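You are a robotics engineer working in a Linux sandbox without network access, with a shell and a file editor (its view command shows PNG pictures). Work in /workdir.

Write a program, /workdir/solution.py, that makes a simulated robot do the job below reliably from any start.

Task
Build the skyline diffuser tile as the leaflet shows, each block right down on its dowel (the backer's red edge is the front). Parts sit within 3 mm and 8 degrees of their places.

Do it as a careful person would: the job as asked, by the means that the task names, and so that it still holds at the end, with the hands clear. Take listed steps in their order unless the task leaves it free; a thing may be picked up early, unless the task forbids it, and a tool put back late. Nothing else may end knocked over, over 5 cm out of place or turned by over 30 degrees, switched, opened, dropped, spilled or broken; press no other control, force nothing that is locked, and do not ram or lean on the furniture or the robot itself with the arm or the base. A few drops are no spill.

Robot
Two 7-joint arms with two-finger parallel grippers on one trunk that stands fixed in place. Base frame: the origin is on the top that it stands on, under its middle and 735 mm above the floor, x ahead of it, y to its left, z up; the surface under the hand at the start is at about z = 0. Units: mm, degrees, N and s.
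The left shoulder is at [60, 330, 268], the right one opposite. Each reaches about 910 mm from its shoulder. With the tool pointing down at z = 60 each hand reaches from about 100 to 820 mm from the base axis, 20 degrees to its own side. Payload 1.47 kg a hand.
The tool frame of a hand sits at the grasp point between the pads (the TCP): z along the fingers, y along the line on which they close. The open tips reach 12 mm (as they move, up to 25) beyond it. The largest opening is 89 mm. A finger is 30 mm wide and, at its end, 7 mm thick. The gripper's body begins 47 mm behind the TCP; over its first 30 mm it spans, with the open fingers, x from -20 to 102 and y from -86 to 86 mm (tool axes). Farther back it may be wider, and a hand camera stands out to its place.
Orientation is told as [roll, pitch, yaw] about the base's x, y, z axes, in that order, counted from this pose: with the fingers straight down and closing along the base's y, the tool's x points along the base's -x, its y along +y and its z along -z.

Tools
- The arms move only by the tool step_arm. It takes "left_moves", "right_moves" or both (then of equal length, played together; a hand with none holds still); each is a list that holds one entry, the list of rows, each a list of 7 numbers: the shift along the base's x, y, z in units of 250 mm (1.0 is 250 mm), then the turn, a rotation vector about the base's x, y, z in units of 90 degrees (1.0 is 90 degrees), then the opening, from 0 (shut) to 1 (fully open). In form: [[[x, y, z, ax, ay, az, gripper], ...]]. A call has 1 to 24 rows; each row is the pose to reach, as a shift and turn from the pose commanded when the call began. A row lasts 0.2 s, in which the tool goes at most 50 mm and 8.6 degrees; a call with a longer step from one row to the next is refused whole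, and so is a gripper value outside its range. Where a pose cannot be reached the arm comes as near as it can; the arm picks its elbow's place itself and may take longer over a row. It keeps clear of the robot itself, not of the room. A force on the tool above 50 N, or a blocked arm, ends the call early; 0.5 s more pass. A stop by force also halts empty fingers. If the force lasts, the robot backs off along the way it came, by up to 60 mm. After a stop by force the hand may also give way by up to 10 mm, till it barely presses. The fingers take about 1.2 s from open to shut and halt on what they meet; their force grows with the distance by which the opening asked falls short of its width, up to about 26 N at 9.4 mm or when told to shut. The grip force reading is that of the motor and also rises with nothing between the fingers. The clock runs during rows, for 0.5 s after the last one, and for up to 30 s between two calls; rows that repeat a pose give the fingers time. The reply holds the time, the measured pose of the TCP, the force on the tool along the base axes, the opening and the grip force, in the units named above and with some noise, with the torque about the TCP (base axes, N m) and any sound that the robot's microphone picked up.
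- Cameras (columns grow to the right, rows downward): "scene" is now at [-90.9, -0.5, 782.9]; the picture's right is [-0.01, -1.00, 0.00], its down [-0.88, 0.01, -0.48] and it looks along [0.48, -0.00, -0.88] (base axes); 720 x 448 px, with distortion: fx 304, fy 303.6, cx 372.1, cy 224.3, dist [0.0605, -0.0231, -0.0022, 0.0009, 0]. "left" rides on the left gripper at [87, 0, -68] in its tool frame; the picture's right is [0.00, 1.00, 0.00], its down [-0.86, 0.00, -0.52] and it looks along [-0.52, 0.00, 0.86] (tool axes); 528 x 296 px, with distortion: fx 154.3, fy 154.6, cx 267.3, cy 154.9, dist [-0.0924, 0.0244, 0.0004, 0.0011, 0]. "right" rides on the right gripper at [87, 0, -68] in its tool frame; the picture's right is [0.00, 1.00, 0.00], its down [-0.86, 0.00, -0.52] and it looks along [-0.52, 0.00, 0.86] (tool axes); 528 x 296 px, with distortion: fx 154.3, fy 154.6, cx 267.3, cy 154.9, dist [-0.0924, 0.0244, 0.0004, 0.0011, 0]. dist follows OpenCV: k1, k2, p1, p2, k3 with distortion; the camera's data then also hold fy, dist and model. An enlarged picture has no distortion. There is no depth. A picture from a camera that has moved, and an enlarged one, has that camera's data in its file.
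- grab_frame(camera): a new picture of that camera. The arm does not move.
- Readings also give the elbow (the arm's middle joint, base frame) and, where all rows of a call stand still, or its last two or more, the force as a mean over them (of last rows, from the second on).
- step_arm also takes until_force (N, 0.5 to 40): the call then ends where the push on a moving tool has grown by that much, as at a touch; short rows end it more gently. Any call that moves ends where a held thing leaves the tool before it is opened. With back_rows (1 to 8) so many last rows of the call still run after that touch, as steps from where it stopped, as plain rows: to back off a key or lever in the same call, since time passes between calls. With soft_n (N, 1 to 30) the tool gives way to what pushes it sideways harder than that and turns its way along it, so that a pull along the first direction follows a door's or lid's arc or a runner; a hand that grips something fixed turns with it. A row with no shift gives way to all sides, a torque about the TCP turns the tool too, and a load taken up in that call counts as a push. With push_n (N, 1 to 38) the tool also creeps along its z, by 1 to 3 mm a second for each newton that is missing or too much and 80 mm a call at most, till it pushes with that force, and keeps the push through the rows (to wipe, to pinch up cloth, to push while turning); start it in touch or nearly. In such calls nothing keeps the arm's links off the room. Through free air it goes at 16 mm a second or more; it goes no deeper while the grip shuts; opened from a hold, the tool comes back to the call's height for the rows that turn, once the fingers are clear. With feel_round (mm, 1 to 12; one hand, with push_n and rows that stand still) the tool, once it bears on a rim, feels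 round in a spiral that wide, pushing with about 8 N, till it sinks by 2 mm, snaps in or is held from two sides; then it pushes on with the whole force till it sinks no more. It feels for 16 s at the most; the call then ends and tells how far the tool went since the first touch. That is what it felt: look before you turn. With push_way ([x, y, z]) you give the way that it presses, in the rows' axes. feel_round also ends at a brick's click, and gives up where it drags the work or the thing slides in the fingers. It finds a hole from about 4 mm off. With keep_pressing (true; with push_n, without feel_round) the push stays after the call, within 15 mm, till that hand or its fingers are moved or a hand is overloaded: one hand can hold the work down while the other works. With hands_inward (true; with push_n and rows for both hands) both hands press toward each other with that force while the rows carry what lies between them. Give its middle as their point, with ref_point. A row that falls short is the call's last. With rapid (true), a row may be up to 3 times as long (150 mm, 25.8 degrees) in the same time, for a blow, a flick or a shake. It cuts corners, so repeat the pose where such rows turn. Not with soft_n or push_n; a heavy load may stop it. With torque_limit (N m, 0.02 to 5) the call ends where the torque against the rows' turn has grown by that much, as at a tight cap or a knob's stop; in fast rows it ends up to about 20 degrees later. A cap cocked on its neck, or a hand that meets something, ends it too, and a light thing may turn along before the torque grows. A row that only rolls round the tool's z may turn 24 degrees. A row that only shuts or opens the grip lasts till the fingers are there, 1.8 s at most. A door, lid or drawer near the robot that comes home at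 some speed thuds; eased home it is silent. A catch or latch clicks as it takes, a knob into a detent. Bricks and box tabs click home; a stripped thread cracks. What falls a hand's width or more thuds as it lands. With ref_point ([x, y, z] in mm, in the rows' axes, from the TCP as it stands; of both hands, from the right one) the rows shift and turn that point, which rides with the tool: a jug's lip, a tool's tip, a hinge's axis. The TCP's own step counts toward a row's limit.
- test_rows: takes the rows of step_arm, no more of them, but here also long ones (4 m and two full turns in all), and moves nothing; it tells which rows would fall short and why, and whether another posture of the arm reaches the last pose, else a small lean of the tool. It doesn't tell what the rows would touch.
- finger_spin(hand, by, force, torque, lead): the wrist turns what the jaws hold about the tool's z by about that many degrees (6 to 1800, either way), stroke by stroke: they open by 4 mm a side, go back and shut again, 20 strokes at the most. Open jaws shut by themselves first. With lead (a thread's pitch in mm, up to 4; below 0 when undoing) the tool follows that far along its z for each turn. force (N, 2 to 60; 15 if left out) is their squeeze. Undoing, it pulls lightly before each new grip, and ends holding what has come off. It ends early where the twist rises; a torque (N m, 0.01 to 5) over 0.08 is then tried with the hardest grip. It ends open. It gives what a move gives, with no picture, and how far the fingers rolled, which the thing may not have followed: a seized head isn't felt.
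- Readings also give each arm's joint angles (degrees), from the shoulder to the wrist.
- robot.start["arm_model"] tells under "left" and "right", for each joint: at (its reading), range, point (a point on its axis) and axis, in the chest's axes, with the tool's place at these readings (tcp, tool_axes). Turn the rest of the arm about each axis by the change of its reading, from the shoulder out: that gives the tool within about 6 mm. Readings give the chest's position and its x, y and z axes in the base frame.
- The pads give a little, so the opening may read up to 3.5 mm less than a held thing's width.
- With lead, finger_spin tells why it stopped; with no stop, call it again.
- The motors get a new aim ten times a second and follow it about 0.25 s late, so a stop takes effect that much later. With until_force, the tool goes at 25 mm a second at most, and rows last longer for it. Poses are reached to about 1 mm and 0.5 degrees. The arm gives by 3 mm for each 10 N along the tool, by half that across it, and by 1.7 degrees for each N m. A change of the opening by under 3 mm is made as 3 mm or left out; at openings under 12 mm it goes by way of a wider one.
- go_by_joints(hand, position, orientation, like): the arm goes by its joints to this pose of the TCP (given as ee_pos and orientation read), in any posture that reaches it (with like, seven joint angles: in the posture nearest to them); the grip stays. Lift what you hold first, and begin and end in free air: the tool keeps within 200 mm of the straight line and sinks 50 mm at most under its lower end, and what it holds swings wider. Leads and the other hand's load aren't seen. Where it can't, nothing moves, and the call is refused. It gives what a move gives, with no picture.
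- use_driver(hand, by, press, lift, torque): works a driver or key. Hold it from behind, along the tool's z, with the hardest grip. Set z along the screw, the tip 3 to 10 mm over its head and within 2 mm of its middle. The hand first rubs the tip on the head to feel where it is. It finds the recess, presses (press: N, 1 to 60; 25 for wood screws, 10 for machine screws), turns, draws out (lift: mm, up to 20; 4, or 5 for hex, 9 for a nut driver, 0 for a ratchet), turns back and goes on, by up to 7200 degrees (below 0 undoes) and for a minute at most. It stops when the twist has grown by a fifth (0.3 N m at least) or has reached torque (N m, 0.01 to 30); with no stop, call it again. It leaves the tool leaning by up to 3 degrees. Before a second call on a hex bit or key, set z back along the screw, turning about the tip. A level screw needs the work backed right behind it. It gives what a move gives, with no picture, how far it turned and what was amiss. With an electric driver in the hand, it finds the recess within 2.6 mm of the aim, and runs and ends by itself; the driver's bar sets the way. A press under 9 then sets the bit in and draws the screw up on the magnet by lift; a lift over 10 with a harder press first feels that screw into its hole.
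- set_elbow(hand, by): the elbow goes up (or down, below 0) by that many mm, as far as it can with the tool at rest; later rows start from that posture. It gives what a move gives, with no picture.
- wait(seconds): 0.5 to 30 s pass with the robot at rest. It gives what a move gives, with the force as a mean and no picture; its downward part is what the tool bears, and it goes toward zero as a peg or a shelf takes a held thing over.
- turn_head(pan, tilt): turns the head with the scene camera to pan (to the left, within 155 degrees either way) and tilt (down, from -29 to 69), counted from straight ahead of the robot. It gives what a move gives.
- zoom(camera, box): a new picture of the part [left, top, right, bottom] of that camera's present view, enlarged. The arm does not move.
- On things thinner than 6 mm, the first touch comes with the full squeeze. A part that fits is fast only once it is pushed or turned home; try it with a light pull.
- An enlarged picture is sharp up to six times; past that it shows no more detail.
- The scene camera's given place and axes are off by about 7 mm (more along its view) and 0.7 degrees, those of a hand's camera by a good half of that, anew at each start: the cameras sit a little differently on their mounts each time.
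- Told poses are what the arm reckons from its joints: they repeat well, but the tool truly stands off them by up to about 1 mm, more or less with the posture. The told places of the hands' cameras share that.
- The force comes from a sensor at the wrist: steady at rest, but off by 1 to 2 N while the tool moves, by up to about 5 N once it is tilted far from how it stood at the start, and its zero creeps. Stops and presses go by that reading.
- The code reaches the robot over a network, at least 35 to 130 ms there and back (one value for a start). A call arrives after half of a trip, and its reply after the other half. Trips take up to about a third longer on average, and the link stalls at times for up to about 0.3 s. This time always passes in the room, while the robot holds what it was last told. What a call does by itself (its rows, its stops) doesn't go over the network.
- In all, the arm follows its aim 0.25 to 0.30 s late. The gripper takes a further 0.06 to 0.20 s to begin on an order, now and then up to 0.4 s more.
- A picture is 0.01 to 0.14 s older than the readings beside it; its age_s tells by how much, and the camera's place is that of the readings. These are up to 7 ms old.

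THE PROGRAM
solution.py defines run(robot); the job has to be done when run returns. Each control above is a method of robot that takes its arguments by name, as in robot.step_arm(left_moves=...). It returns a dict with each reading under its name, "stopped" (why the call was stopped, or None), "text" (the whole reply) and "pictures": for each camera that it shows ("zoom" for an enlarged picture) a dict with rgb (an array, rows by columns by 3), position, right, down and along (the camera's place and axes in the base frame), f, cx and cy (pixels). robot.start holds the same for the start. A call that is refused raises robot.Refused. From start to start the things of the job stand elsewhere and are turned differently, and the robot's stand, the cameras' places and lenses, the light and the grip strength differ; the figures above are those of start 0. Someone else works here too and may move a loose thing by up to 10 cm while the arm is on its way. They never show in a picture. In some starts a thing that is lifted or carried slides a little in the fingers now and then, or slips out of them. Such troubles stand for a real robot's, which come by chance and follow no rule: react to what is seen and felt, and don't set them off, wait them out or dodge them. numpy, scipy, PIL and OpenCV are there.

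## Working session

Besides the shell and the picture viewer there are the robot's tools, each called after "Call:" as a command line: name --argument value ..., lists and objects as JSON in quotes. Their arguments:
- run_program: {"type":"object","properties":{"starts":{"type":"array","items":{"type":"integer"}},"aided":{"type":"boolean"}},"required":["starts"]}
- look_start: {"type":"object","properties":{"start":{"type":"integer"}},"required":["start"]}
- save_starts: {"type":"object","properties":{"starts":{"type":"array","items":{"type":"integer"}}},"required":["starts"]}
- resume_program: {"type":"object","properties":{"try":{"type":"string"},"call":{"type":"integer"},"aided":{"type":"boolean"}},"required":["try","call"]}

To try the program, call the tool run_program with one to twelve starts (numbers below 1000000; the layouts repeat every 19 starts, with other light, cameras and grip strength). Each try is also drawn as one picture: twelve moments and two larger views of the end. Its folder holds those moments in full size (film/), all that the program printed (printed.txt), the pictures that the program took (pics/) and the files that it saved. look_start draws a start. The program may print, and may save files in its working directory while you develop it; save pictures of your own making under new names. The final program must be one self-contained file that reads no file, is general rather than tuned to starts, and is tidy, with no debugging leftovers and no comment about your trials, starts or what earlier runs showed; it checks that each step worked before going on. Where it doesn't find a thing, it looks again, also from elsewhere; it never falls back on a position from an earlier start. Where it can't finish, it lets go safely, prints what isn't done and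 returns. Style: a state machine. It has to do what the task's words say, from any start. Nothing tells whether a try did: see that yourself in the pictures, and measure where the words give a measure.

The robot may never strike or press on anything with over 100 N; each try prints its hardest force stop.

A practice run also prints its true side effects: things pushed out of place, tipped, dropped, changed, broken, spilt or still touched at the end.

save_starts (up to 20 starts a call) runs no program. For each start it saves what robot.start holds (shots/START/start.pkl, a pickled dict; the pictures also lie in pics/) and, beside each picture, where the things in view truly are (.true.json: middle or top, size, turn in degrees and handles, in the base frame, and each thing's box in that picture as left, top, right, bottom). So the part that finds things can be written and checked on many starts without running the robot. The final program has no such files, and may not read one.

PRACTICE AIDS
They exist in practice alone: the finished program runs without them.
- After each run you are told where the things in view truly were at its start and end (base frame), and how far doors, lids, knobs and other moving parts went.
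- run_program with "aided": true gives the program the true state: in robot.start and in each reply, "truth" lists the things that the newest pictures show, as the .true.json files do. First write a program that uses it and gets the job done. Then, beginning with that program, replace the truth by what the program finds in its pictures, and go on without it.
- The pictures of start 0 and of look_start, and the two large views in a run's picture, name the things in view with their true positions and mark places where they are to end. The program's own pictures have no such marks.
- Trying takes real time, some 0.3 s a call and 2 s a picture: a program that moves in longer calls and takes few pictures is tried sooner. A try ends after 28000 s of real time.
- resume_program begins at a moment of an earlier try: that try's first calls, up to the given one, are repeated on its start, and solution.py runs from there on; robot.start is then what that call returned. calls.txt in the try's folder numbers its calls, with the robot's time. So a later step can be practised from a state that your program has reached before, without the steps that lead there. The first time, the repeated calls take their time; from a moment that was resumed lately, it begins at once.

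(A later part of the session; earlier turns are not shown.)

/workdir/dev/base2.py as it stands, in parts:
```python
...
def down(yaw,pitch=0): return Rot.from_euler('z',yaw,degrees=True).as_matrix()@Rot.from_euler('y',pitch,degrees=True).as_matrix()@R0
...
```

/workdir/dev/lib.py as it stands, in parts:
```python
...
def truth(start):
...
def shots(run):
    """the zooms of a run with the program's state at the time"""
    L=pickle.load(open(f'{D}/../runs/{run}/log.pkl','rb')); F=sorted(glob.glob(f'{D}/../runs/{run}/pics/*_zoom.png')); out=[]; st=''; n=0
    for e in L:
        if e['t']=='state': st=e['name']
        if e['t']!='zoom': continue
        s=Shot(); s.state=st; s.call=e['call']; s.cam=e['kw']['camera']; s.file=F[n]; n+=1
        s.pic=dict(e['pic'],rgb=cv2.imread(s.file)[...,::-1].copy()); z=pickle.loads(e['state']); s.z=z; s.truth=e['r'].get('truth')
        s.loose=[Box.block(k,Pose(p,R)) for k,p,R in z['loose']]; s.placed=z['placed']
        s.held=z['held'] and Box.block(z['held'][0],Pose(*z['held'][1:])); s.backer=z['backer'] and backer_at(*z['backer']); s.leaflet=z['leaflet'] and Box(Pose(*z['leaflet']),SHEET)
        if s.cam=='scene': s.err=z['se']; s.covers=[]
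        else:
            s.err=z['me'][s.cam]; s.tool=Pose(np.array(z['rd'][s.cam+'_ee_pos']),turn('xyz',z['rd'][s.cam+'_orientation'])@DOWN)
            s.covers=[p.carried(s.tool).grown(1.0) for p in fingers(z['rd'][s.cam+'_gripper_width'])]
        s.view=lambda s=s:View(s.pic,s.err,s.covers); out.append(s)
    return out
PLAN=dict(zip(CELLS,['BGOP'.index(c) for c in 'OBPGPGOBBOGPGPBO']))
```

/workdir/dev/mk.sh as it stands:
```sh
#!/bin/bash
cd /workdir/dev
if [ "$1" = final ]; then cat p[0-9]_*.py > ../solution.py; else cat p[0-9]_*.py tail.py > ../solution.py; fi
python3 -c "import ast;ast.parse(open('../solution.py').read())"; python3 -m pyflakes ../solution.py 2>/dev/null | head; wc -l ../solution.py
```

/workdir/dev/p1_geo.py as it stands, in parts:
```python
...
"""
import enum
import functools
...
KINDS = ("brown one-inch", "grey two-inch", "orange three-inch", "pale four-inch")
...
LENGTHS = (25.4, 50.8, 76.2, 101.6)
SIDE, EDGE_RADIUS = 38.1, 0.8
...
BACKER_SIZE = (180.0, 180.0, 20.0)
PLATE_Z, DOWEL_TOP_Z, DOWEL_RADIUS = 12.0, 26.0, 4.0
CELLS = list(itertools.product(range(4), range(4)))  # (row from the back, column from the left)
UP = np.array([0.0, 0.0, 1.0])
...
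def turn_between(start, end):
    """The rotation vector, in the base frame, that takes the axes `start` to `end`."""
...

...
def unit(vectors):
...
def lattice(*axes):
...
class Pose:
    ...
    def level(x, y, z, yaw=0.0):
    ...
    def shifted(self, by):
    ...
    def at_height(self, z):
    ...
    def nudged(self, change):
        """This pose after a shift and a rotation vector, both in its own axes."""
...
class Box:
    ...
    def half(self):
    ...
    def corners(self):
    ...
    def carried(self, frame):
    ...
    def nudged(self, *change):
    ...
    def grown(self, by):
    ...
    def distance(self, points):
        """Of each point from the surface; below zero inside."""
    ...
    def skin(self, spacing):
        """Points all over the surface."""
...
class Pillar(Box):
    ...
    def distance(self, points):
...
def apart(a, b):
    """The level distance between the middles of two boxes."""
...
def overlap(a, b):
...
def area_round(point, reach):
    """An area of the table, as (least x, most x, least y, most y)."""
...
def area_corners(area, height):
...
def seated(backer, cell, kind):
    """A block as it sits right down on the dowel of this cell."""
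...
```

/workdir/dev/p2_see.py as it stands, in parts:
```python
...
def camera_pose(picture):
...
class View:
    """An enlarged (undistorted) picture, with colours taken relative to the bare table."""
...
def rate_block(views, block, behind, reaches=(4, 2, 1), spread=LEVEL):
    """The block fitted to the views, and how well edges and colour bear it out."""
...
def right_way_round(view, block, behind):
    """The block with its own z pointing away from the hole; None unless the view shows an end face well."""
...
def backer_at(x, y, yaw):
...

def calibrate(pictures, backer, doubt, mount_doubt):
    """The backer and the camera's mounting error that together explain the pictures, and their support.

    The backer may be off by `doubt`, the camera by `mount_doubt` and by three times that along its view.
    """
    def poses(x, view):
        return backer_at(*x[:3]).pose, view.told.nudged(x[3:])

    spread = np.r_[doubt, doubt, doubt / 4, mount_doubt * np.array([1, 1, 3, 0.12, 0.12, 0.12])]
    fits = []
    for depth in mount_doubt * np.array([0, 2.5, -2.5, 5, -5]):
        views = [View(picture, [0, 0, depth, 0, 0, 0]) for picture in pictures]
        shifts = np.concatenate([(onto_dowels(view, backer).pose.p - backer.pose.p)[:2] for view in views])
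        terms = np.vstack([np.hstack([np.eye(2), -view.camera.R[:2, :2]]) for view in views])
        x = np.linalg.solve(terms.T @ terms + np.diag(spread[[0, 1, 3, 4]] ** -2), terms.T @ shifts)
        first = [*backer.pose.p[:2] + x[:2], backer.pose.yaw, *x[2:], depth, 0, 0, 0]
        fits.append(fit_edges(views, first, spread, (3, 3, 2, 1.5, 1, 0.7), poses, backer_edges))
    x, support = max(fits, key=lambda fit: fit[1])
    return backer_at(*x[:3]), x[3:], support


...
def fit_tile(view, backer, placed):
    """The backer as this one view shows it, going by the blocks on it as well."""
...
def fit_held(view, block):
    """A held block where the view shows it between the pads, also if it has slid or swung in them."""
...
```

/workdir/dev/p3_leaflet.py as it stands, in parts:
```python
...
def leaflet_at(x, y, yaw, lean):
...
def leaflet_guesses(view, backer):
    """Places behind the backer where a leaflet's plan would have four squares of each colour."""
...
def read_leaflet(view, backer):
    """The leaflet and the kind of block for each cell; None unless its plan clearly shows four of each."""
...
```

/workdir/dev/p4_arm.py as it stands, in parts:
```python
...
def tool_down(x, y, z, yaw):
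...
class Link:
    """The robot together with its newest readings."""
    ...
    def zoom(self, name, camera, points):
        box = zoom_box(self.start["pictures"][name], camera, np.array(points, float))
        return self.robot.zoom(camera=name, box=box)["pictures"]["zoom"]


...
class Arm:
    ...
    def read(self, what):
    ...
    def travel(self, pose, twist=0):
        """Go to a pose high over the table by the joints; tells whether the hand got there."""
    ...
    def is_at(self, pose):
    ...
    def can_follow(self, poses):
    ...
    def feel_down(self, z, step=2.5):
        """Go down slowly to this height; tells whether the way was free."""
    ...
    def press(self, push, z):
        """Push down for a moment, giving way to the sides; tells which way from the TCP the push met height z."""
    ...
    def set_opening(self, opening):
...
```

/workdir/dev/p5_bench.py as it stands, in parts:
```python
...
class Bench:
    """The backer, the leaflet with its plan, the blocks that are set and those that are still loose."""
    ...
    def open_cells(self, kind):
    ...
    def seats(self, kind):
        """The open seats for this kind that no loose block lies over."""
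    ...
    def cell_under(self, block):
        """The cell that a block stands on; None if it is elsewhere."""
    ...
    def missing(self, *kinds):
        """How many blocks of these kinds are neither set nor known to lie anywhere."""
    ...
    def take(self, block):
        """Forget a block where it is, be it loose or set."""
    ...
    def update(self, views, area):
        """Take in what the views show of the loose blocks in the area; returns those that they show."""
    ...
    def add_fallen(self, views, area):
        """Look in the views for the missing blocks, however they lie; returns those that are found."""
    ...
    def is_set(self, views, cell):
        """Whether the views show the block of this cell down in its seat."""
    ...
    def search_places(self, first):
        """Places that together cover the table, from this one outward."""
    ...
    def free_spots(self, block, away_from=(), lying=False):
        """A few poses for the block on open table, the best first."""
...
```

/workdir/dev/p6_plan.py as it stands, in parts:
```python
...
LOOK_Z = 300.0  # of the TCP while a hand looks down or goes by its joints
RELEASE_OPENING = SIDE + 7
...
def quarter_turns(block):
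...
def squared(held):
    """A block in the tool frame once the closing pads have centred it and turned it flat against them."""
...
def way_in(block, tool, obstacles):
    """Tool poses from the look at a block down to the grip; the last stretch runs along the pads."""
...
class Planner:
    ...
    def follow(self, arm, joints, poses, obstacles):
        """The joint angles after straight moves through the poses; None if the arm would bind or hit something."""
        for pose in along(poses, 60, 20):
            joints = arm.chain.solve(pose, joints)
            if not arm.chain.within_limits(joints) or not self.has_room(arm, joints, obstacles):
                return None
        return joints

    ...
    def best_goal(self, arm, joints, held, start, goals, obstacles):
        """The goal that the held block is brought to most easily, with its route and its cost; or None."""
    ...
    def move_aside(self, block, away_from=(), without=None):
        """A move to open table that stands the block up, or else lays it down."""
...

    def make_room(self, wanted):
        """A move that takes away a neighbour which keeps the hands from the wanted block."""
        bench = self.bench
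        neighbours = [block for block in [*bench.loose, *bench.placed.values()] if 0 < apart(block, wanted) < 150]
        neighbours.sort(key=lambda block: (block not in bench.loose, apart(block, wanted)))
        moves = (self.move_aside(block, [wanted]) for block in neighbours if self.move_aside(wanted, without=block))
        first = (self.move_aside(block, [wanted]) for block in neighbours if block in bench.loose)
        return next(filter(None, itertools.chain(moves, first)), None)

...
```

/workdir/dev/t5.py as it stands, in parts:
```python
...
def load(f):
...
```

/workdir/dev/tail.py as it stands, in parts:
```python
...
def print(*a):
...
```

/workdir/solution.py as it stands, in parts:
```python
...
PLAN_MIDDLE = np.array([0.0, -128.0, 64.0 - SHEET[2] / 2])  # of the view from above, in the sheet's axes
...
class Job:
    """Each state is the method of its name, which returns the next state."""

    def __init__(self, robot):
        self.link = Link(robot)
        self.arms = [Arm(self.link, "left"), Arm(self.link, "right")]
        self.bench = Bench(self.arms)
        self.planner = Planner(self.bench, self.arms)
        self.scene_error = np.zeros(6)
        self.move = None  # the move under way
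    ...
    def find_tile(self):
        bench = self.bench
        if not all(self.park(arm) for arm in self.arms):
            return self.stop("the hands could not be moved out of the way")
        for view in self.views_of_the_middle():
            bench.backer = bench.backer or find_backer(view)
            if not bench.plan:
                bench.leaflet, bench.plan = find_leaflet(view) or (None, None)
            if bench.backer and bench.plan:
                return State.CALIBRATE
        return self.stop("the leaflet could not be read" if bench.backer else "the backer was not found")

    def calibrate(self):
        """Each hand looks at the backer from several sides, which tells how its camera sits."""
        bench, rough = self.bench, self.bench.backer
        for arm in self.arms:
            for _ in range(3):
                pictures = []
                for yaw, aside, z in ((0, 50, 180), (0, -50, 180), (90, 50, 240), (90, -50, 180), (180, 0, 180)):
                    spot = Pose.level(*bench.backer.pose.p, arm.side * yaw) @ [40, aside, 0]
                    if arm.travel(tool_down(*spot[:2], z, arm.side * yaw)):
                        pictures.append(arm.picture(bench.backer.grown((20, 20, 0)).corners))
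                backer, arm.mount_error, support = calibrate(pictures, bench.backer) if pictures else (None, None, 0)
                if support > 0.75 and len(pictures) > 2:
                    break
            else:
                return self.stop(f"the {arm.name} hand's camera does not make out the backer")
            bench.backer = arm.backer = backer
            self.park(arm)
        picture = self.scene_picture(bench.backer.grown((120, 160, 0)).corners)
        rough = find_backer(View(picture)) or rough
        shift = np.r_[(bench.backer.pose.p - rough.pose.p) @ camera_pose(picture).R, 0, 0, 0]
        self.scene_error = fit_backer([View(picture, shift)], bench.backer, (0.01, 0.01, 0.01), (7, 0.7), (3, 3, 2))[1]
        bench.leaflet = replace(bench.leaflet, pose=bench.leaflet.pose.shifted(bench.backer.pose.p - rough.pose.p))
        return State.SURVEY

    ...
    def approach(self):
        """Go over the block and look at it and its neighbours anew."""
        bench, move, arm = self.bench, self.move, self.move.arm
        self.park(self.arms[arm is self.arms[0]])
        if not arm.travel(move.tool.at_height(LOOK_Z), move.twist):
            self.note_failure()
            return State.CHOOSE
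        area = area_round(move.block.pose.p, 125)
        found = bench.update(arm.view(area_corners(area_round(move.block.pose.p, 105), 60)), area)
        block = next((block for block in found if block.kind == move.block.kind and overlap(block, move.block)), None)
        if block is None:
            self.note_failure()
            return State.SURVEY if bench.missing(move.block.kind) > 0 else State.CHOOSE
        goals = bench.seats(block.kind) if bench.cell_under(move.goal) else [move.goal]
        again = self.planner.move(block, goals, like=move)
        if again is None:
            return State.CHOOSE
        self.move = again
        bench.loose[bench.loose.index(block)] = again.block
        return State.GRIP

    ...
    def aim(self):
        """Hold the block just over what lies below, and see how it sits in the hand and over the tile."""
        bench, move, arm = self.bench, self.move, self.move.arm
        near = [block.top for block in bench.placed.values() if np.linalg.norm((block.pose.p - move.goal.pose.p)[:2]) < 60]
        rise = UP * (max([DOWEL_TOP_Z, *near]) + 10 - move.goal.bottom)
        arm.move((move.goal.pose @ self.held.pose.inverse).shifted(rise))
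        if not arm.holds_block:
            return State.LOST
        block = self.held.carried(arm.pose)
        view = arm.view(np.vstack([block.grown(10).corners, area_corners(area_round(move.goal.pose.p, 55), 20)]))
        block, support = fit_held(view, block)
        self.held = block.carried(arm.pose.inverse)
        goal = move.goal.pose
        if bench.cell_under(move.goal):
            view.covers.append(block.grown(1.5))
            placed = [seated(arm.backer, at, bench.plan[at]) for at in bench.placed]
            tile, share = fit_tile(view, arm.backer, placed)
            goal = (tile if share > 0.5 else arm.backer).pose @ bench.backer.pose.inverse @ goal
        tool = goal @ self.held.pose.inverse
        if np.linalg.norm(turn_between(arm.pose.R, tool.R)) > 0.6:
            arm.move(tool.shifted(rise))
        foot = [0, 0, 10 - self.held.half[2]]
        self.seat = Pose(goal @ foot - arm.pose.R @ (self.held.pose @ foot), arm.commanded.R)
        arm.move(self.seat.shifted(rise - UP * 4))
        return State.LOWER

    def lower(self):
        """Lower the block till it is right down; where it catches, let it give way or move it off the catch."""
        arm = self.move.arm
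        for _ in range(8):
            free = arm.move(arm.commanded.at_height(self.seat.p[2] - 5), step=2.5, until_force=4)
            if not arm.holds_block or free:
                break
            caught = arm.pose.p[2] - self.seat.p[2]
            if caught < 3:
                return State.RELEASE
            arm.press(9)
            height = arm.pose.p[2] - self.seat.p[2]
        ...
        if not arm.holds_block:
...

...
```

```bash
cd /workdir/dev && python3 - <<'E'
s=open('p6_plan.py').read()
a=s.index('    def make_room')
s=s[:a]+'''    def make_room(self, wanted, others):
        """A move that takes away one of the others, which keep the hands from the wanted block."""
        near = sorted((block for block in others if 0 < apart(block, wanted) < 150), key=lambda b: apart(b, wanted))
        in_the_way = itertools.chain((block for block in near if self.move_aside(wanted, without=block)),
                                     (block for block in near if block in self.bench.loose and apart(block, wanted) < 90))
        return next(filter(None, (self.move_aside(block, [wanted]) for block in in_the_way)), None)

    def next_move(self, busy_arm):
        """Clear the tile of what fell on it; then a block of the present step goes to its seat, or on the way there."""
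        bench = self.bench
        for block in bench.loose:
            if bench.backer.distance(block.skin(15) * [1, 1, 0]).min() < 1:
                move = self.move_aside(block) or self.make_room(block, [*bench.loose, *bench.placed.values()])
                if move:
                    return move
        blocks = [block for block in bench.loose if block.kind == bench.step]
        direct = filter(None, (self.move(block, bench.seats(block.kind)) for block in blocks if block.upright))
        move = min(direct, key=lambda move: move.cost + 2 * (move.arm is not busy_arm), default=None)
        for block in blocks:
            move = move or self.move_aside(block) or self.make_room(block, bench.loose)
        return move
'''
open('p6_plan.py','w').write(s)
E
cat > p7_job.py <<'E'


# ---------------------------------------------------------------- the job

class State(enum.Enum):
    FIND_BACKER = enum.auto()
    CALIBRATE = enum.auto()
    READ_PLAN = enum.auto()
    SURVEY = enum.auto()
    SEARCH = enum.auto()
    CHOOSE = enum.auto()
    APPROACH = enum.auto()
    GRIP = enum.auto()
    CARRY = enum.auto()
    REROUTE = enum.auto()
    AIM = enum.auto()
    SEAT = enum.auto()
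    SET_DOWN = enum.auto()
    RELEASE = enum.auto()
    LOST = enum.auto()
    INSPECT = enum.auto()
    GIVE_UP = enum.auto()
    DONE = enum.auto()


class Job:
    """Each state is the method of its name, which returns the next state."""

    def __init__(self, robot):
        self.link = Link(robot)
        self.arms = [Arm(self.link, "left"), Arm(self.link, "right")]
        self.bench = Bench(self.arms)
        self.planner = Planner(self.bench, self.arms)
        self.scene_error = np.zeros(6)
        self.clue = np.array([130.0, 0.0, 0.0])  # where a missing block is looked for first
        self.unfound = 0  # blocks that the last search did not find
        self.move = None  # the move under way
        self.held = None  # its block in the tool frame
        self.down = None  # the tool pose at which that block is right down
        self.tries = collections.Counter()
        self.problem = "there were too many setbacks"

    def run(self):
        state = State.FIND_BACKER
        for _ in range(500):
            state = getattr(self, state.name.lower())()
            if state is State.DONE:
                return
        self.give_up()

    # ---- helpers

    def stop(self, problem):
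        self.problem = problem
        return State.GIVE_UP

    def may_try(self, what, times):
        self.tries[what] += 1
        return self.tries[what] <= times

    def go(self, arm, pose, twist=0):
        """Take one hand to a pose high over the table while the other is parked; tells whether it got there."""
        if pose is not arm.home and not self.park(self.arms[arm is self.arms[0]]):
            return False
        if arm.pose.p[2] < LOOK_Z - 60:
            arm.move(arm.commanded.at_height(LOOK_Z))
        return arm.travel(pose, twist)

    def park(self, *arms):
        return all([arm.is_at(arm.home) or self.go(arm, arm.home) for arm in arms or self.arms])

    def scene_picture(self, points):
        return self.link.zoom("scene", camera_pose(self.link.start["pictures"]["scene"]), points)

    def looks(self, point, headings, distance, corners):
        """Views by the hands' cameras of what lies between the corners, along each heading that can be had."""
        for heading in headings:
            lookout = self.planner.lookout(point, heading, distance)
            if lookout and self.go(*lookout):
                yield lookout[0].view(corners)

    def pictures_of_the_middle(self):
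        yield self.scene_picture(lattice((100, 520), (-300, 300), (0,)))
        for x, y, arm in itertools.product((330, 420), (0, 120), self.arms):
            if self.go(arm, tool_down(x, arm.side * y, LOOK_Z, 30 * arm.side)):
                yield arm.picture(area_corners(area_round(arm.pose.p, 220), 0))

    def views_behind_the_backer(self):
        middle = self.bench.backer.pose.p
        self.park()
        scene = View(self.scene_picture(middle + lattice((130, 380), (-380, 320), (0, 200))), self.scene_error)
        yield scene
        plans = [leaflet_at(*guess).pose @ PLAN_MIDDLE for guess in leaflet_guesses(scene, self.bench.backer)[:1]]
        for plan in [*plans, *(middle + lattice([210], (-200, 0, 200), [50]))]:
            yield from self.looks(plan, (20, -20), 130, plan + lattice((-110, 110), (-200, 280), (-50, 100)))

    def examine(self, block):
        """Look at the ends of a fallen block to see which of them has the hole."""
        for end in sorted((1, -1), key=lambda end: -end * block.pose.R[2, 2]):
            axis = end * block.pose.R[:, 2]
            heading = np.degrees(np.arctan2(-axis[1], -axis[0]))
            for view in self.looks(block.pose.p, heading + np.array([0, 35, -35]), 120 + 200 * np.hypot(*axis[:2]),
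                                   block.grown(25).corners):
                behind = [box for box in self.bench.fixed + self.bench.loose if box is not block]
                turned = right_way_round(view, rate_block([view], block, behind, (3, 2, 1), (2, 2, 1, 1, 1, 2))[0], behind)
                if turned:
                    flipped = turned.pose.R[:, 2] @ block.pose.R[:, 2] < 0
                    return block.nudged(0, 0, 0, 0, 180 * flipped, 0)
        return block

    def give_up_grip(self):
        """Note that this grip did not work out, and take the hand back up."""
        move, arm = self.move, self.move.arm
        self.planner.failures.append(move)
        if arm.pose.p[2] < move.way_in[1].p[2] - 3:
            arm.move(*[pose for pose in move.way_in[2::-1] if pose.p[2] > arm.pose.p[2]], step=12.0)
        return State.APPROACH

    # ---- states: getting to know the table

    def find_backer(self):
        if not self.park():
            return self.stop("the hands could not be moved out of the way")
        self.bench.backer = next(filter(None, map(find_backer, self.pictures_of_the_middle())), None)
        return State.CALIBRATE if self.bench.backer else self.stop("the backer was not found")

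    def calibrate(self):
        """Each hand looks at the backer from several sides, which tells how its camera sits."""
        bench = self.bench
        for arm in self.arms:
            pictures = []
            for yaw, aside, z in ((0, 50, 180), (0, -50, 180), (90, 50, 240), (90, -50, 180), (180, 0, 180)):
                spot = Pose.level(*bench.backer.pose.p, arm.side * yaw) @ [40, aside, 0]
                pose = tool_down(*spot[:2], z, arm.side * yaw)
                if arm.travel(pose) if pictures else self.go(arm, pose):
                    pictures.append(arm.picture(bench.backer.grown((20, 20, 0)).corners))
            backer, error, support = calibrate(pictures, bench.backer, 12, 4) if len(pictures) > 2 else (None, None, 0)
            if support < 0.75:
                return (State.FIND_BACKER if self.may_try("calibrate", 2) else
                        self.stop(f"the {arm.name} hand's camera does not make out the backer"))
            bench.backer, arm.backer, arm.mount_error = backer, backer, error
        self.park()
        picture = self.scene_picture(bench.backer.grown((120, 160, 0)).corners)
        _, error, support = calibrate([picture], bench.backer, 0.01, 7)
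        self.scene_error = error * (support > 0.6)
        return State.READ_PLAN

    def read_plan(self):
        for view in self.views_behind_the_backer():
            found = read_leaflet(view, self.bench.backer)
            if found:
                self.bench.leaflet, self.bench.plan = found
                return State.SURVEY
        return self.stop("the leaflet could not be read")

    def survey(self):
        """Find the loose blocks with the scene camera, half of the table at a time."""
        self.park()
        for area in ((0, 640, -50, 540), (0, 640, -540, 50)):
            near, far = sorted(area[2:], key=abs)
            points = [[0, near, 0], [0, 0.75 * far, 0], [620, far, 100], [620, near, 100]]
            self.bench.update([View(self.scene_picture(points), self.scene_error)], area)
        return State.CHOOSE

    def search(self):
        """Look at one place after another from several sides till no block is missing."""
        bench = self.bench
        for place in bench.search_places(self.clue):
            area = area_round(place, 135)
            views = list(self.looks(place, 45 + 20 * self.tries["search"] + np.arange(0, 360, 90), 190,
                                    area_corners(area_round(place, 120), 80)))
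            if len(views) > 1:
                bench.update(views, area)
                for block in bench.add_fallen(views, area):
                    bench.loose[bench.loose.index(block)] = self.examine(block)
            if not bench.missing():
                break
        self.unfound = bench.missing()
        return State.CHOOSE

    def choose(self):
        bench, kind = self.bench, self.bench.step
        if kind is None:
            return State.INSPECT
        self.unfound = min(self.unfound, bench.missing())
        if bench.missing() > self.unfound:
            return State.SEARCH
        if not any(block.kind == kind for block in bench.loose):
            return State.SEARCH if self.may_try("search", 2) else self.stop(f"a {KINDS[kind]} block was not found")
        move = self.planner.next_move(self.move and self.move.arm)
        if move:
            self.move = move
            bench.take(move.block)
            bench.loose.append(move.block)
            return State.APPROACH
        if not self.may_try("search", 3):
            return self.stop(f"the hands cannot get at a {KINDS[kind]} block")
        self.planner.failures.clear()
        self.clue = next(block for block in bench.loose if block.kind == kind).pose.p
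        bench.loose = [block for block in bench.loose if block.kind != kind]
        return State.SEARCH

    # ---- states: moving a block

    def approach(self):
        """Go over the block and look at it and its neighbours anew."""
        bench, move, arm = self.bench, self.move, self.move.arm
        if not self.go(arm, move.way_in[0], move.twist):
            self.planner.failures.append(move)
            return State.CHOOSE
        self.clue = move.block.pose.p
        view = arm.view(area_corners(area_round(self.clue, 105), 60))
        found = bench.update([view], area_round(self.clue, 125))
        block = next((block for block in found if block.kind == move.block.kind and overlap(block, move.block)), None)
        if block is None:
            self.planner.failures.append(move)
            bench.loose = [other for other in bench.loose if other is not move.block]
            return State.CHOOSE
        turned = abs(block.pose.R[2, 2]) > 0.8 and right_way_round(view, block, bench.obstacles(block)) or block
        bench.loose[bench.loose.index(block)] = turned
        goals = bench.seats(block.kind) if bench.cell_under(move.goal) else [move.goal]
        again = self.planner.move(turned, goals, like=move)
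        if again is None:
            self.planner.failures.append(move)
            return State.CHOOSE
        bench.loose[bench.loose.index(turned)] = again.block
        self.move = again
        return State.GRIP

    def grip(self):
        """Come down round the block, see that it is still there, and shut the fingers on it."""
        bench, move, arm = self.bench, self.move, self.move.arm
        _, over, near, tool = move.way_in
        if not arm.can_follow([over, near, tool, *move.route, move.goal.pose @ move.grasp.pose]):
            self.planner.failures.append(move)
            return State.CHOOSE
        arm.opening = move.grasp.opening
        if not (arm.move(over) and arm.move(near, tool, step=5.0, until_force=6)):
            return self.give_up_grip()
        view = arm.view(move.block.grown(15).corners)
        block, score = rate_block([view], move.block, bench.obstacles(move.block))
        if score < 0.4 or np.linalg.norm(block.pose.p - move.block.pose.p) > 5:
            return self.give_up_grip()
        arm.set_opening(0)
        if not arm.holds_block:
            arm.set_opening(move.grasp.opening)
            return self.give_up_grip()
        bench.take(move.block)
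        self.held = squared(block.carried(arm.pose.inverse))
        self.tries["seat"] = self.tries["reroute"] = 0
        return State.CARRY

    def carry(self):
        move, arm = self.move, self.move.arm
        end = move.goal.pose @ self.held.pose.inverse
        route = self.planner.route(arm, arm.read("joint angles"), self.held, arm.commanded, end, self.bench.obstacles())
        arrived = arm.rise(10, step=5.0) and arm.move(*route or move.route)
        if not arm.holds_block:
            return State.LOST
        return State.AIM if arrived else State.REROUTE

    def reroute(self):
        """The held block cannot go where it was meant to: choose open table for it instead."""
        bench, arm = self.bench, self.move.arm
        block, obstacles = self.held.carried(arm.pose), bench.obstacles()
        for lying in (False, True) if self.may_try("reroute", 4) else ():
            goals = [goal for spot in bench.free_spots(block, lying=lying) for goal in quarter_turns(spot)]
            found = self.planner.best_goal(arm, arm.read("joint angles"), self.held, arm.commanded, goals, obstacles)
            if found:
                self.move = replace(self.move, goal=found[0], route=found[1])
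                return State.CARRY
        return self.stop("there is no way to a place for the block in the hand")

    def aim(self):
        """Hold the block just over what lies below, and see how it sits in the hand and over the tile."""
        bench, move, arm = self.bench, self.move, self.move.arm
        goal, cell = move.goal.pose, bench.cell_under(move.goal)
        tops = [block.top for block in bench.placed.values() if apart(block, move.goal) < 60]
        rise = UP * (max([DOWEL_TOP_Z, *tops]) + 12 - move.goal.bottom)
        if cell:
            arm.feel_down((goal @ self.held.pose.inverse).p[2] + rise[2], step=5.0)
        if not arm.holds_block:
            return State.LOST
        block = self.held.carried(arm.pose)
        view = arm.view(np.vstack([block.grown(12).corners, area_corners(area_round(goal.p, 55), 20)]))
        block = fit_held(view, block)
        self.held = block.carried(arm.pose.inverse)
        if cell:
            view.covers.append(block.grown(1.5))
            tile, share = fit_tile(view, arm.backer, [seated(arm.backer, at, bench.plan[at]) for at in bench.placed])
            goal = (tile if share > 0.5 else arm.backer).pose @ bench.backer.pose.inverse @ goal
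        tool = goal @ self.held.pose.inverse
        over = tool.at_height(max(tool.p[2] + rise[2], arm.commanded.p[2]))
        if np.linalg.norm(turn_between(arm.pose.R, tool.R)) > 0.6:
            arm.move(over)
        foot = [0, 0, 10 - self.held.half[2]]
        self.down = Pose(goal @ foot - arm.pose.R @ (self.held.pose @ foot), arm.commanded.R)
        arm.move(self.down.at_height(over.p[2] - 3))
        return State.SEAT if cell else State.SET_DOWN

    def seat(self):
        """Lower the block till it is right down; where it catches, let it give way or move it off the catch."""
        arm, floor, nudge = self.move.arm, self.down.p[2], np.zeros(3)
        for _ in range(6):
            free = arm.feel_down(floor - 5)
            caught = arm.pose.p[2] - floor
            if free or not arm.holds_block:
                break
            if caught < 1.5:
                return State.RELEASE
            catch = arm.press(9 if caught > 8 else 16, self.held.carried(arm.pose).bottom)
            height = arm.pose.p[2] - floor
            if arm.holds_block and height < (2 if caught > 8 else 4):
                return State.RELEASE
            if height > caught - 3:
                nudge -= 0.9 * unit(catch)
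                if np.linalg.norm(nudge) > 2 or not arm.rise(5, step=2.5):
                    break
                arm.move(self.down.shifted(nudge).at_height(floor + height + 5))
        if not arm.holds_block:
            return State.LOST
        arm.move(arm.commanded.at_height(self.move.route[-1].p[2]), step=8.0)
        return State.CARRY if self.may_try("seat", 2) else State.REROUTE

    def set_down(self):
        arm = self.move.arm
        arm.feel_down(self.down.p[2] - 10, step=4.0)
        if not arm.holds_block:
            return State.LOST
        if arm.pose.p[2] < self.down.p[2] + 18:
            return State.RELEASE
        self.bench.taken_spots.append(self.move.goal)
        return State.REROUTE

    def release(self):
        arm = self.move.arm
        arm.set_opening(RELEASE_OPENING)
        if arm.read("gripper_width") < SIDE + 3:
            return self.stop("the fingers do not open")
        self.held = None
        self.bench.add(self.move.goal)
        if not arm.rise(30, step=8.0):
            return self.stop("the hand does not come away from a block")
        return State.CHOOSE

    def lost(self):
        """The block has left the hand; it will be looked for under where the hand is."""
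        arm = self.move.arm
        self.held, self.clue = None, arm.pose.p
        arm.set_opening(RELEASE_OPENING)
        arm.rise(30, step=8.0)
        return State.CHOOSE

    # ---- states: the end

    def inspect(self):
        bench = self.bench
        tile = replace(bench.backer, size=(*BACKER_SIZE[:2], 2 * max(LENGTHS)))
        views = list(self.looks(bench.backer.pose.p, (45, 135, 225), 70, tile.corners[tile.corners[:, 2] > 0]))
        doubtful = [cell for cell in CELLS if not views or not bench.is_set(views, cell)]
        if not doubtful:
            if not self.park():
                return self.stop("a hand is not back at its rest")
            print("The tile is built: all sixteen blocks are down on their dowels.")
            return State.DONE
        if not self.may_try("inspect", 2):
            return self.stop(f"the blocks at (row, column) {doubtful} do not look right down")
        self.clue = bench.placed[doubtful[0]].pose.p
        for cell in doubtful:
            del bench.placed[cell]
        return State.CHOOSE

    def give_up(self):
        """Put down what is in the hand, take the hands away and tell what is left to do."""
        if self.held:
            arm = self.move.arm
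            arm.feel_down(arm.pose.p[2] - self.held.carried(arm.pose).bottom - 5, step=4.0)
            arm.set_opening(RELEASE_OPENING)
            arm.rise(30, step=8.0)
        self.park()
        left = [f"{len(self.bench.open_cells(kind))} {name}" for kind, name in enumerate(KINDS)
                if self.bench.plan and self.bench.open_cells(kind)]
        print(f"Not finished: {self.problem}. Blocks still to set: "
              f"{', '.join(left) or ('none' if self.bench.plan else 'all')}.")
        return State.DONE


def run(robot):
    Job(robot).run()
E
sed -i 's/^import enum$/import collections\nimport enum/' p1_geo.py
cat > t6.py <<'E'
from lib import *
class R: pass
import sys
for lay in map(int,sys.argv[1:]):
    r=R(); r.start=pickle.load(open(f'../shots/{lay}/start.pkl','rb')); link=Link(r); arms=[Arm(link,'left'),Arm(link,'right')]
    T=truth(lay); C=np.mean([t.pose.p for t in T],0); b=Bench(arms); P=Planner(b,arms)
    b.backer=backer_at(C[0]+10,C[1],-6.5); b.leaflet=leaflet_at(C[0]+190,C[1]-20,-4,30); b.plan=PLAN; b.loose=T
    out=[]; t0=time.time(); m=None; n=0; hs=[]
    while b.step is not None and n<24:
        n+=1; m=P.next_move(m and m.arm)
        if not m:
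            t=[t for t in b.loose if t.kind==b.step][0]; out.append(f'FAIL{t.kind}{t.pose.p[:2]}'); b.loose.remove(t); c=b.open_cells(t.kind)[0]; b.placed[c]=seated(b.backer,c,t.kind); continue
        b.take(m.block); c=b.cell_under(m.goal); b.add(m.goal); hs.append(int(m.route[0].p[2]-m.tool.p[2]))
        if m.cost>12 or not c: out.append(f'{m.arm.name[0]}{m.twist or ""}k{m.block.kind}{m.block.pose.p[:2].round()} c{m.cost:.1f} tilt{np.degrees(np.arccos(-m.tool.R[2,2])):.0f}'+('' if c else f' ASIDE{m.goal.pose.p[:2].round()}'))
    print(lay,round(time.time()-t0),out,hs if lay<2 else '',flush=True)
E
./mk.sh; (python3 t6.py 0 2 4 6 8 10 12 14 16 18 > /tmp/a.txt 2>&1 & python3 t6.py 1 3 5 7 9 11 13 15 17 > /tmp/b.txt 2>&1; wait); cat /tmp/a.txt /tmp/b.txt | cut -c1-300
```

```text
1779 ../solution.py
0 21 ['lk2[357. 267.] c0.6 tilt0 ASIDE[395. 363.]'] [53, 53, 53, 20, 66, 65, 65, 65, 91, 78, 79, 118, 105, 104, 130, 104, 104]
2 18 ['lk1[427. 170.] c16.7 tilt30'] 
4 13 [] 
6 18 [] 
8 17 ['rk2[ 217. -351.] c13.7 tilt30'] 
10 16 ['lk0[378.  98.] c15.1 tilt30', 'rk0[ 386. -273.] c25.0 tilt45 ASIDE[ 370. -256.]', 'FAIL1[ 115. -241.]'] 
12 21 [] 
14 16 [] 
<string>:1163: RuntimeWarning: invalid value encountered in arccos
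16 15 [] 
18 15 [] 
1 11 ['rk2[ 195. -341.] c13.0 tilt30'] [53, 53, 53, 66, 65, 65, 65, 78, 79, 79, 79, 105, 104, 104, 104, 130]
3 12 ['lk1[ 103. -159.] c14.7 tilt30'] 
5 15 [] 
7 13 [] 
9 25 ['lk0[293. 167.] c24.7 tilt45 ASIDE[270. 174.]', 'rk1[  22. -185.] c12.6 tilt30', 'rk2[ 245. -342.] c12.5 tilt15'] 
11 9 ['rk2[ 215. -352.] c13.2 tilt15'] 
<string>:1163: RuntimeWarning: invalid value encountered in arccos
13 16 [] 
15 23 [] 
17 9 [] 
```

```bash
cd /workdir/dev; ls -la; cat mk.sh; wc -l p*.py tail.py; cat p1_*.py
```

```text
total 260
drwxr-xr-x 3 agent agent  4096 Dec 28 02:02 .
drwxr-xr-x 7 agent agent  4096 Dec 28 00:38 ..
drwxr-xr-x 2 agent agent  4096 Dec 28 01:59 bak
-rw-r--r-- 1 agent agent  2505 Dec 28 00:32 base.py
-rw-r--r-- 1 agent agent  3916 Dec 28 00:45 base2.py
-rw-r--r-- 1 agent agent   979 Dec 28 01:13 calls.py
-rw-r--r-- 1 agent agent  1276 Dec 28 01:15 e1.py
-rw-r--r-- 1 agent agent  1392 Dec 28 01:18 e2.py
-rwxr-xr-x 1 agent agent    65 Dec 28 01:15 exp.sh
-rw-r--r-- 1 agent agent  2793 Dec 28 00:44 kin.py
-rw-r--r-- 1 agent agent  1976 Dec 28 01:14 lib.py
-rw-r--r-- 1 agent agent   955 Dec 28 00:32 m1.py
-rw-r--r-- 1 agent agent  2439 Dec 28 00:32 m2.py
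-rw-r--r-- 1 agent agent  2492 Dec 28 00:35 m3.py
-rw-r--r-- 1 agent agent   568 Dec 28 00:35 m4.py
-rw-r--r-- 1 agent agent  1048 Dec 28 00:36 m5.py
-rw-r--r-- 1 agent agent  1944 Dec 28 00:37 m6.py
-rw-r--r-- 1 agent agent   279 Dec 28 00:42 m7.py
-rwxr-xr-x 1 agent agent   280 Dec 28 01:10 mk.sh
-rw-r--r-- 1 agent agent   470 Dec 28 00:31 mont.py
-rw-r--r-- 1 agent agent   224 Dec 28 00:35 p0.npy
-rw-r--r-- 1 agent agent  8375 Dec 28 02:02 p1_geo.py
-rw-r--r-- 1 agent agent 23287 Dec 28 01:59 p2_see.py
-rw-r--r-- 1 agent agent  2771 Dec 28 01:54 p3_leaflet.py
-rw-r--r-- 1 agent agent  9225 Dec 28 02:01 p4_arm.py
-rw-r--r-- 1 agent agent  7545 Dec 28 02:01 p5_bench.py
-rw-r--r-- 1 agent agent 13021 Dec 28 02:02 p6_plan.py
-rw-r--r-- 1 agent agent 18237 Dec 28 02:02 p7_job.py
-rw-r--r-- 1 agent agent   456 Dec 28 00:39 so.py
-rw-r--r-- 1 agent agent  1546 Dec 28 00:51 t1.py
-rw-r--r-- 1 agent agent  1274 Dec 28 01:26 t10.py
-rw-r--r-- 1 agent agent   864 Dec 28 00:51 t2.py
-rw-r--r-- 1 agent agent  1128 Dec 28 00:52 t3.py
-rw-r--r-- 1 agent agent  1205 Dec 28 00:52 t4.py
-rw-r--r-- 1 agent agent  1592 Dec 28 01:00 t5.py
-rw-r--r-- 1 agent agent  1157 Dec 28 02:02 t6.py
-rw-r--r-- 1 agent agent  1010 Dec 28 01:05 t7.py
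-rw-r--r-- 1 agent agent   733 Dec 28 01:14 t8.py
-rw-r--r-- 1 agent agent   660 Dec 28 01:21 t9.py
-rw-r--r-- 1 agent agent  4399 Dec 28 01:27 tail.py
-rw-r--r-- 1 agent agent  1068 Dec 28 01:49 u1.py
-rw-r--r-- 1 agent agent   496 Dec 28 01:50 u2.py
-rw-r--r-- 1 agent agent   610 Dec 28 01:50 u3.py
-rw-r--r-- 1 agent agent   935 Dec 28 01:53 u4.py
-rw-r--r-- 1 agent agent  1194 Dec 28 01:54 u5.py
-rw-r--r-- 1 agent agent   920 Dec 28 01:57 u6.py
-rw-r--r-- 1 agent agent   544 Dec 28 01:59 u7.py
#!/bin/bash
cd /workdir/dev
if [ "$1" = final ]; then cat p[0-9]_*.py > ../solution.py; else cat p[0-9]_*.py tail.py > ../solution.py; fi
python3 -c "import ast;ast.parse(open('../solution.py').read())"; python3 -m pyflakes ../solution.py 2>/dev/null | head; wc -l ../solution.py
  241 p1_geo.py
  455 p2_see.py
   57 p3_leaflet.py
  200 p4_arm.py
  135 p5_bench.py
  233 p6_plan.py
  389 p7_job.py
   69 tail.py
 1779 total
"""Build the skyline diffuser tile: set sixteen blocks on the backer's dowels as the leaflet shows.

Units are mm, degrees and N. Places are in the robot's base frame unless a name says otherwise.
"""
import collections
import enum
import functools
import itertools
from dataclasses import dataclass, replace

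import cv2
import numpy as np
from scipy.ndimage import gaussian_filter1d
from scipy.spatial.transform import Rotation

# The kit. A block's kind is its index here, which is also the order of the leaflet's steps.
KINDS = ("brown one-inch", "grey two-inch", "orange three-inch", "pale four-inch")
BROWN, GREY, ORANGE, PALE = range(4)
LENGTHS = (25.4, 50.8, 76.2, 101.6)
SIDE, EDGE_RADIUS = 38.1, 0.8
PITCH = 39.3
BACKER_SIZE = (180.0, 180.0, 20.0)
PLATE_Z, DOWEL_TOP_Z, DOWEL_RADIUS = 12.0, 26.0, 4.0
CELLS = list(itertools.product(range(4), range(4)))  # (row from the back, column from the left)

UP = np.array([0.0, 0.0, 1.0])


# ---------------------------------------------------------------- geometry

def turn(axis, degrees):
    return Rotation.from_euler(axis, degrees, degrees=True).as_matrix()


def turn_by(rotation_vector):
    return cv2.Rodrigues(np.radians(np.asarray(rotation_vector, float)))[0]


def turn_between(start, end):
    """The rotation vector, in the base frame, that takes the axes `start` to `end`."""
    return Rotation.from_matrix(end @ start.T).as_rotvec(degrees=True)


def wrap(angle, period=360.0):
    return (angle + period / 2) % period - period / 2


def unit(vectors):
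    return vectors / np.maximum(np.linalg.norm(vectors, axis=-1, keepdims=True), 1e-9)


def lattice(*axes):
    return np.stack(np.meshgrid(*axes, indexing="ij"), -1).reshape(-1, len(axes)).astype(float)


@dataclass(frozen=True, eq=False)
class Pose:
    p: np.ndarray
    R: np.ndarray

    @staticmethod
    def level(x, y, z, yaw=0.0):
        return Pose(np.array([x, y, z], float), turn("z", yaw))

    def __matmul__(self, other):
        if isinstance(other, Pose):
            return Pose(self.p + self.R @ other.p, self.R @ other.R)
        return np.asarray(other, float) @ self.R.T + self.p

    @property
    def inverse(self):
        return Pose(-self.R.T @ self.p, self.R.T)

    @property
    def yaw(self):
        return np.degrees(np.arctan2(self.R[1, 0], self.R[0, 0]))

    def shifted(self, by):
        return Pose(self.p + by, self.R)

    def at_height(self, z):
        return self.shifted(UP * (z - self.p[2]))

    def nudged(self, change):
        """This pose after a shift and a rotation vector, both in its own axes."""
        return self @ Pose(np.asarray(change[:3], float), turn_by(change[3:]))

    def toward(self, other, part):
        return Pose(self.p + part * (other.p - self.p), turn_by(part * turn_between(self.R, other.R)) @ self.R)


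def along(poses, mm, degrees):
    """Poses on the straight lines through the given ones, after the first, at most so far apart."""
    between = []
    for start, end in zip(poses, poses[1:]):
        steps = int(max(np.linalg.norm(end.p - start.p) / mm, np.linalg.norm(turn_between(start.R, end.R)) / degrees)) + 1
        between += [start.toward(end, (n + 1) / steps) for n in range(steps)]
    return between


@dataclass(frozen=True, eq=False)
class Box:
    """A cuboid about its middle. A block's own z runs along its length, away from the hole."""
    pose: Pose
    size: tuple
    kind: int = -1

    @staticmethod
    def block(kind, pose):
        return Box(pose, (SIDE, SIDE, LENGTHS[kind]), kind)

    @property
    def half(self):
        return np.array(self.size) / 2

    def corners(self):
        return self.pose @ (lattice((-1, 1), (-1, 1), (-1, 1)) * self.half)

    def bounds(self):
        return self.corners.min(0), self.corners.max(0)

    @property
    def bottom(self):
        return self.bounds[0][2]

    @property
    def top(self):
        return self.bounds[1][2]

    @property
    def upright(self):
        return self.pose.R[2, 2] > 0.99

    def carried(self, frame):
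        return replace(self, pose=frame @ self.pose)

    def nudged(self, *change):
        return replace(self, pose=self.pose.nudged(change))

    def grown(self, by):
        return replace(self, size=tuple(np.array(self.size) + 2 * np.asarray(by)))

    def distance(self, points):
        """Of each point from the surface; below zero inside."""
        out = np.abs(self.pose.inverse @ points) - self.half
        return np.linalg.norm(np.maximum(out, 0), axis=-1) + np.minimum(out.max(-1), 0)

    def skin(self, spacing):
        """Points all over the surface."""
        points = lattice(*[np.linspace(-h, h, int(np.ceil(2 * h / spacing)) + 1) for h in self.half])
        return self.pose @ points[(np.abs(points) > self.half - 1e-6).any(1)]

    def entry(self, eye, points):
        """Where the line from the eye to each point enters the box, as a part of its length; else infinity."""
        start = self.pose.inverse @ eye
        way = self.pose.inverse @ points - start + 1e-9
        a, b = (-self.half - start) / way, (self.half - start) / way
        enters, leaves = np.minimum(a, b).max(-1), np.maximum(a, b).min(-1)
        return np.where((enters < leaves) & (leaves > 0), enters, np.inf)

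    def hides(self, eye, points):
        return self.entry(eye, points) < 1

    def outline(self, eye, creases=True, count=7):
        """Points on the edges that the eye sees, and the edges' directions, in the box's own axes."""
        eye = self.pose.inverse @ eye
        radius = EDGE_RADIUS if self.kind >= 0 else 0.0
        points, ways = [], []
        for axis, i, j in ((0, 1, 2), (1, 0, 2), (2, 0, 1)):
            for signs in np.array([(-1, -1), (-1, 1), (1, -1), (1, 1)]):
                corner = signs * self.half[[i, j]]
                sight = signs * (eye[[i, j]] - corner)
                faces = (sight > 0).sum()
                if faces == 1 or (faces == 2 and creases):
                    outward = unit(np.abs(sight[::-1]) if faces == 1 else np.ones(2))
                    edge = np.zeros((count, 3))
                    edge[:, axis] = np.linspace(-0.8, 0.8, count) * self.half[axis]
                    edge[:, [i, j]] = corner - radius * signs * (1 - outward)
                    points.append(edge)
                    ways.append(np.tile(np.eye(3)[axis], (count, 1)))
        return np.vstack(points), np.vstack(ways)

    def faces(self, eye):
        """Points on the faces that are turned to the eye, in the base frame."""
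        eye = self.pose.inverse @ eye
        spots = lattice((-0.6, 0, 0.6), (-0.6, 0, 0.6))
        seen = [np.insert(spots, axis, np.sign(eye[axis]), axis=1) for axis in range(3)
                if abs(eye[axis]) - self.half[axis] > 0.15 * np.linalg.norm(eye)]
        return self.pose @ (np.vstack(seen) * self.half)


class Pillar(Box):
    """A round column that just fills its box."""

    def distance(self, points):
        local = self.pose.inverse @ points
        return np.maximum(np.linalg.norm(local[..., :2], axis=-1) - self.half[0], np.abs(local[..., 2]) - self.half[2])


def box_between(low, high, kind=-1):
    return Box(Pose(np.add(low, high) / 2, np.eye(3)), tuple(np.abs(np.subtract(high, low))), kind)


TABLE = box_between((-500, -1500, -100), (1500, 1500, 0))


def apart(a, b):
    """The level distance between the middles of two boxes."""
    return np.linalg.norm((a.pose.p - b.pose.p)[:2])


def overlap(a, b):
    return a.distance(b.pose.p) < 60 and a.distance(b.grown(-4).skin(15)).min() < 0


def area_round(point, reach):
    """An area of the table, as (least x, most x, least y, most y)."""
    return point[0] - reach, point[0] + reach, point[1] - reach, point[1] + reach


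def area_corners(area, height):
    return lattice(area[:2], area[2:], (0, height))


def inside(area, box):
    return area[0] < box.pose.p[0] < area[1] and area[2] < box.pose.p[1] < area[3]


def cell_offset(cell):
    """A dowel's place in the backer's axes, whose x points away from the red edge."""
    return np.array([1.5 - cell[0], 1.5 - cell[1], 0.0]) * PITCH


def seated(backer, cell, kind):
    """A block as it sits right down on the dowel of this cell."""
    pose = backer.pose @ Pose(cell_offset(cell), np.eye(3))
    return Box.block(kind, pose.at_height(PLATE_Z + LENGTHS[kind] / 2))
```

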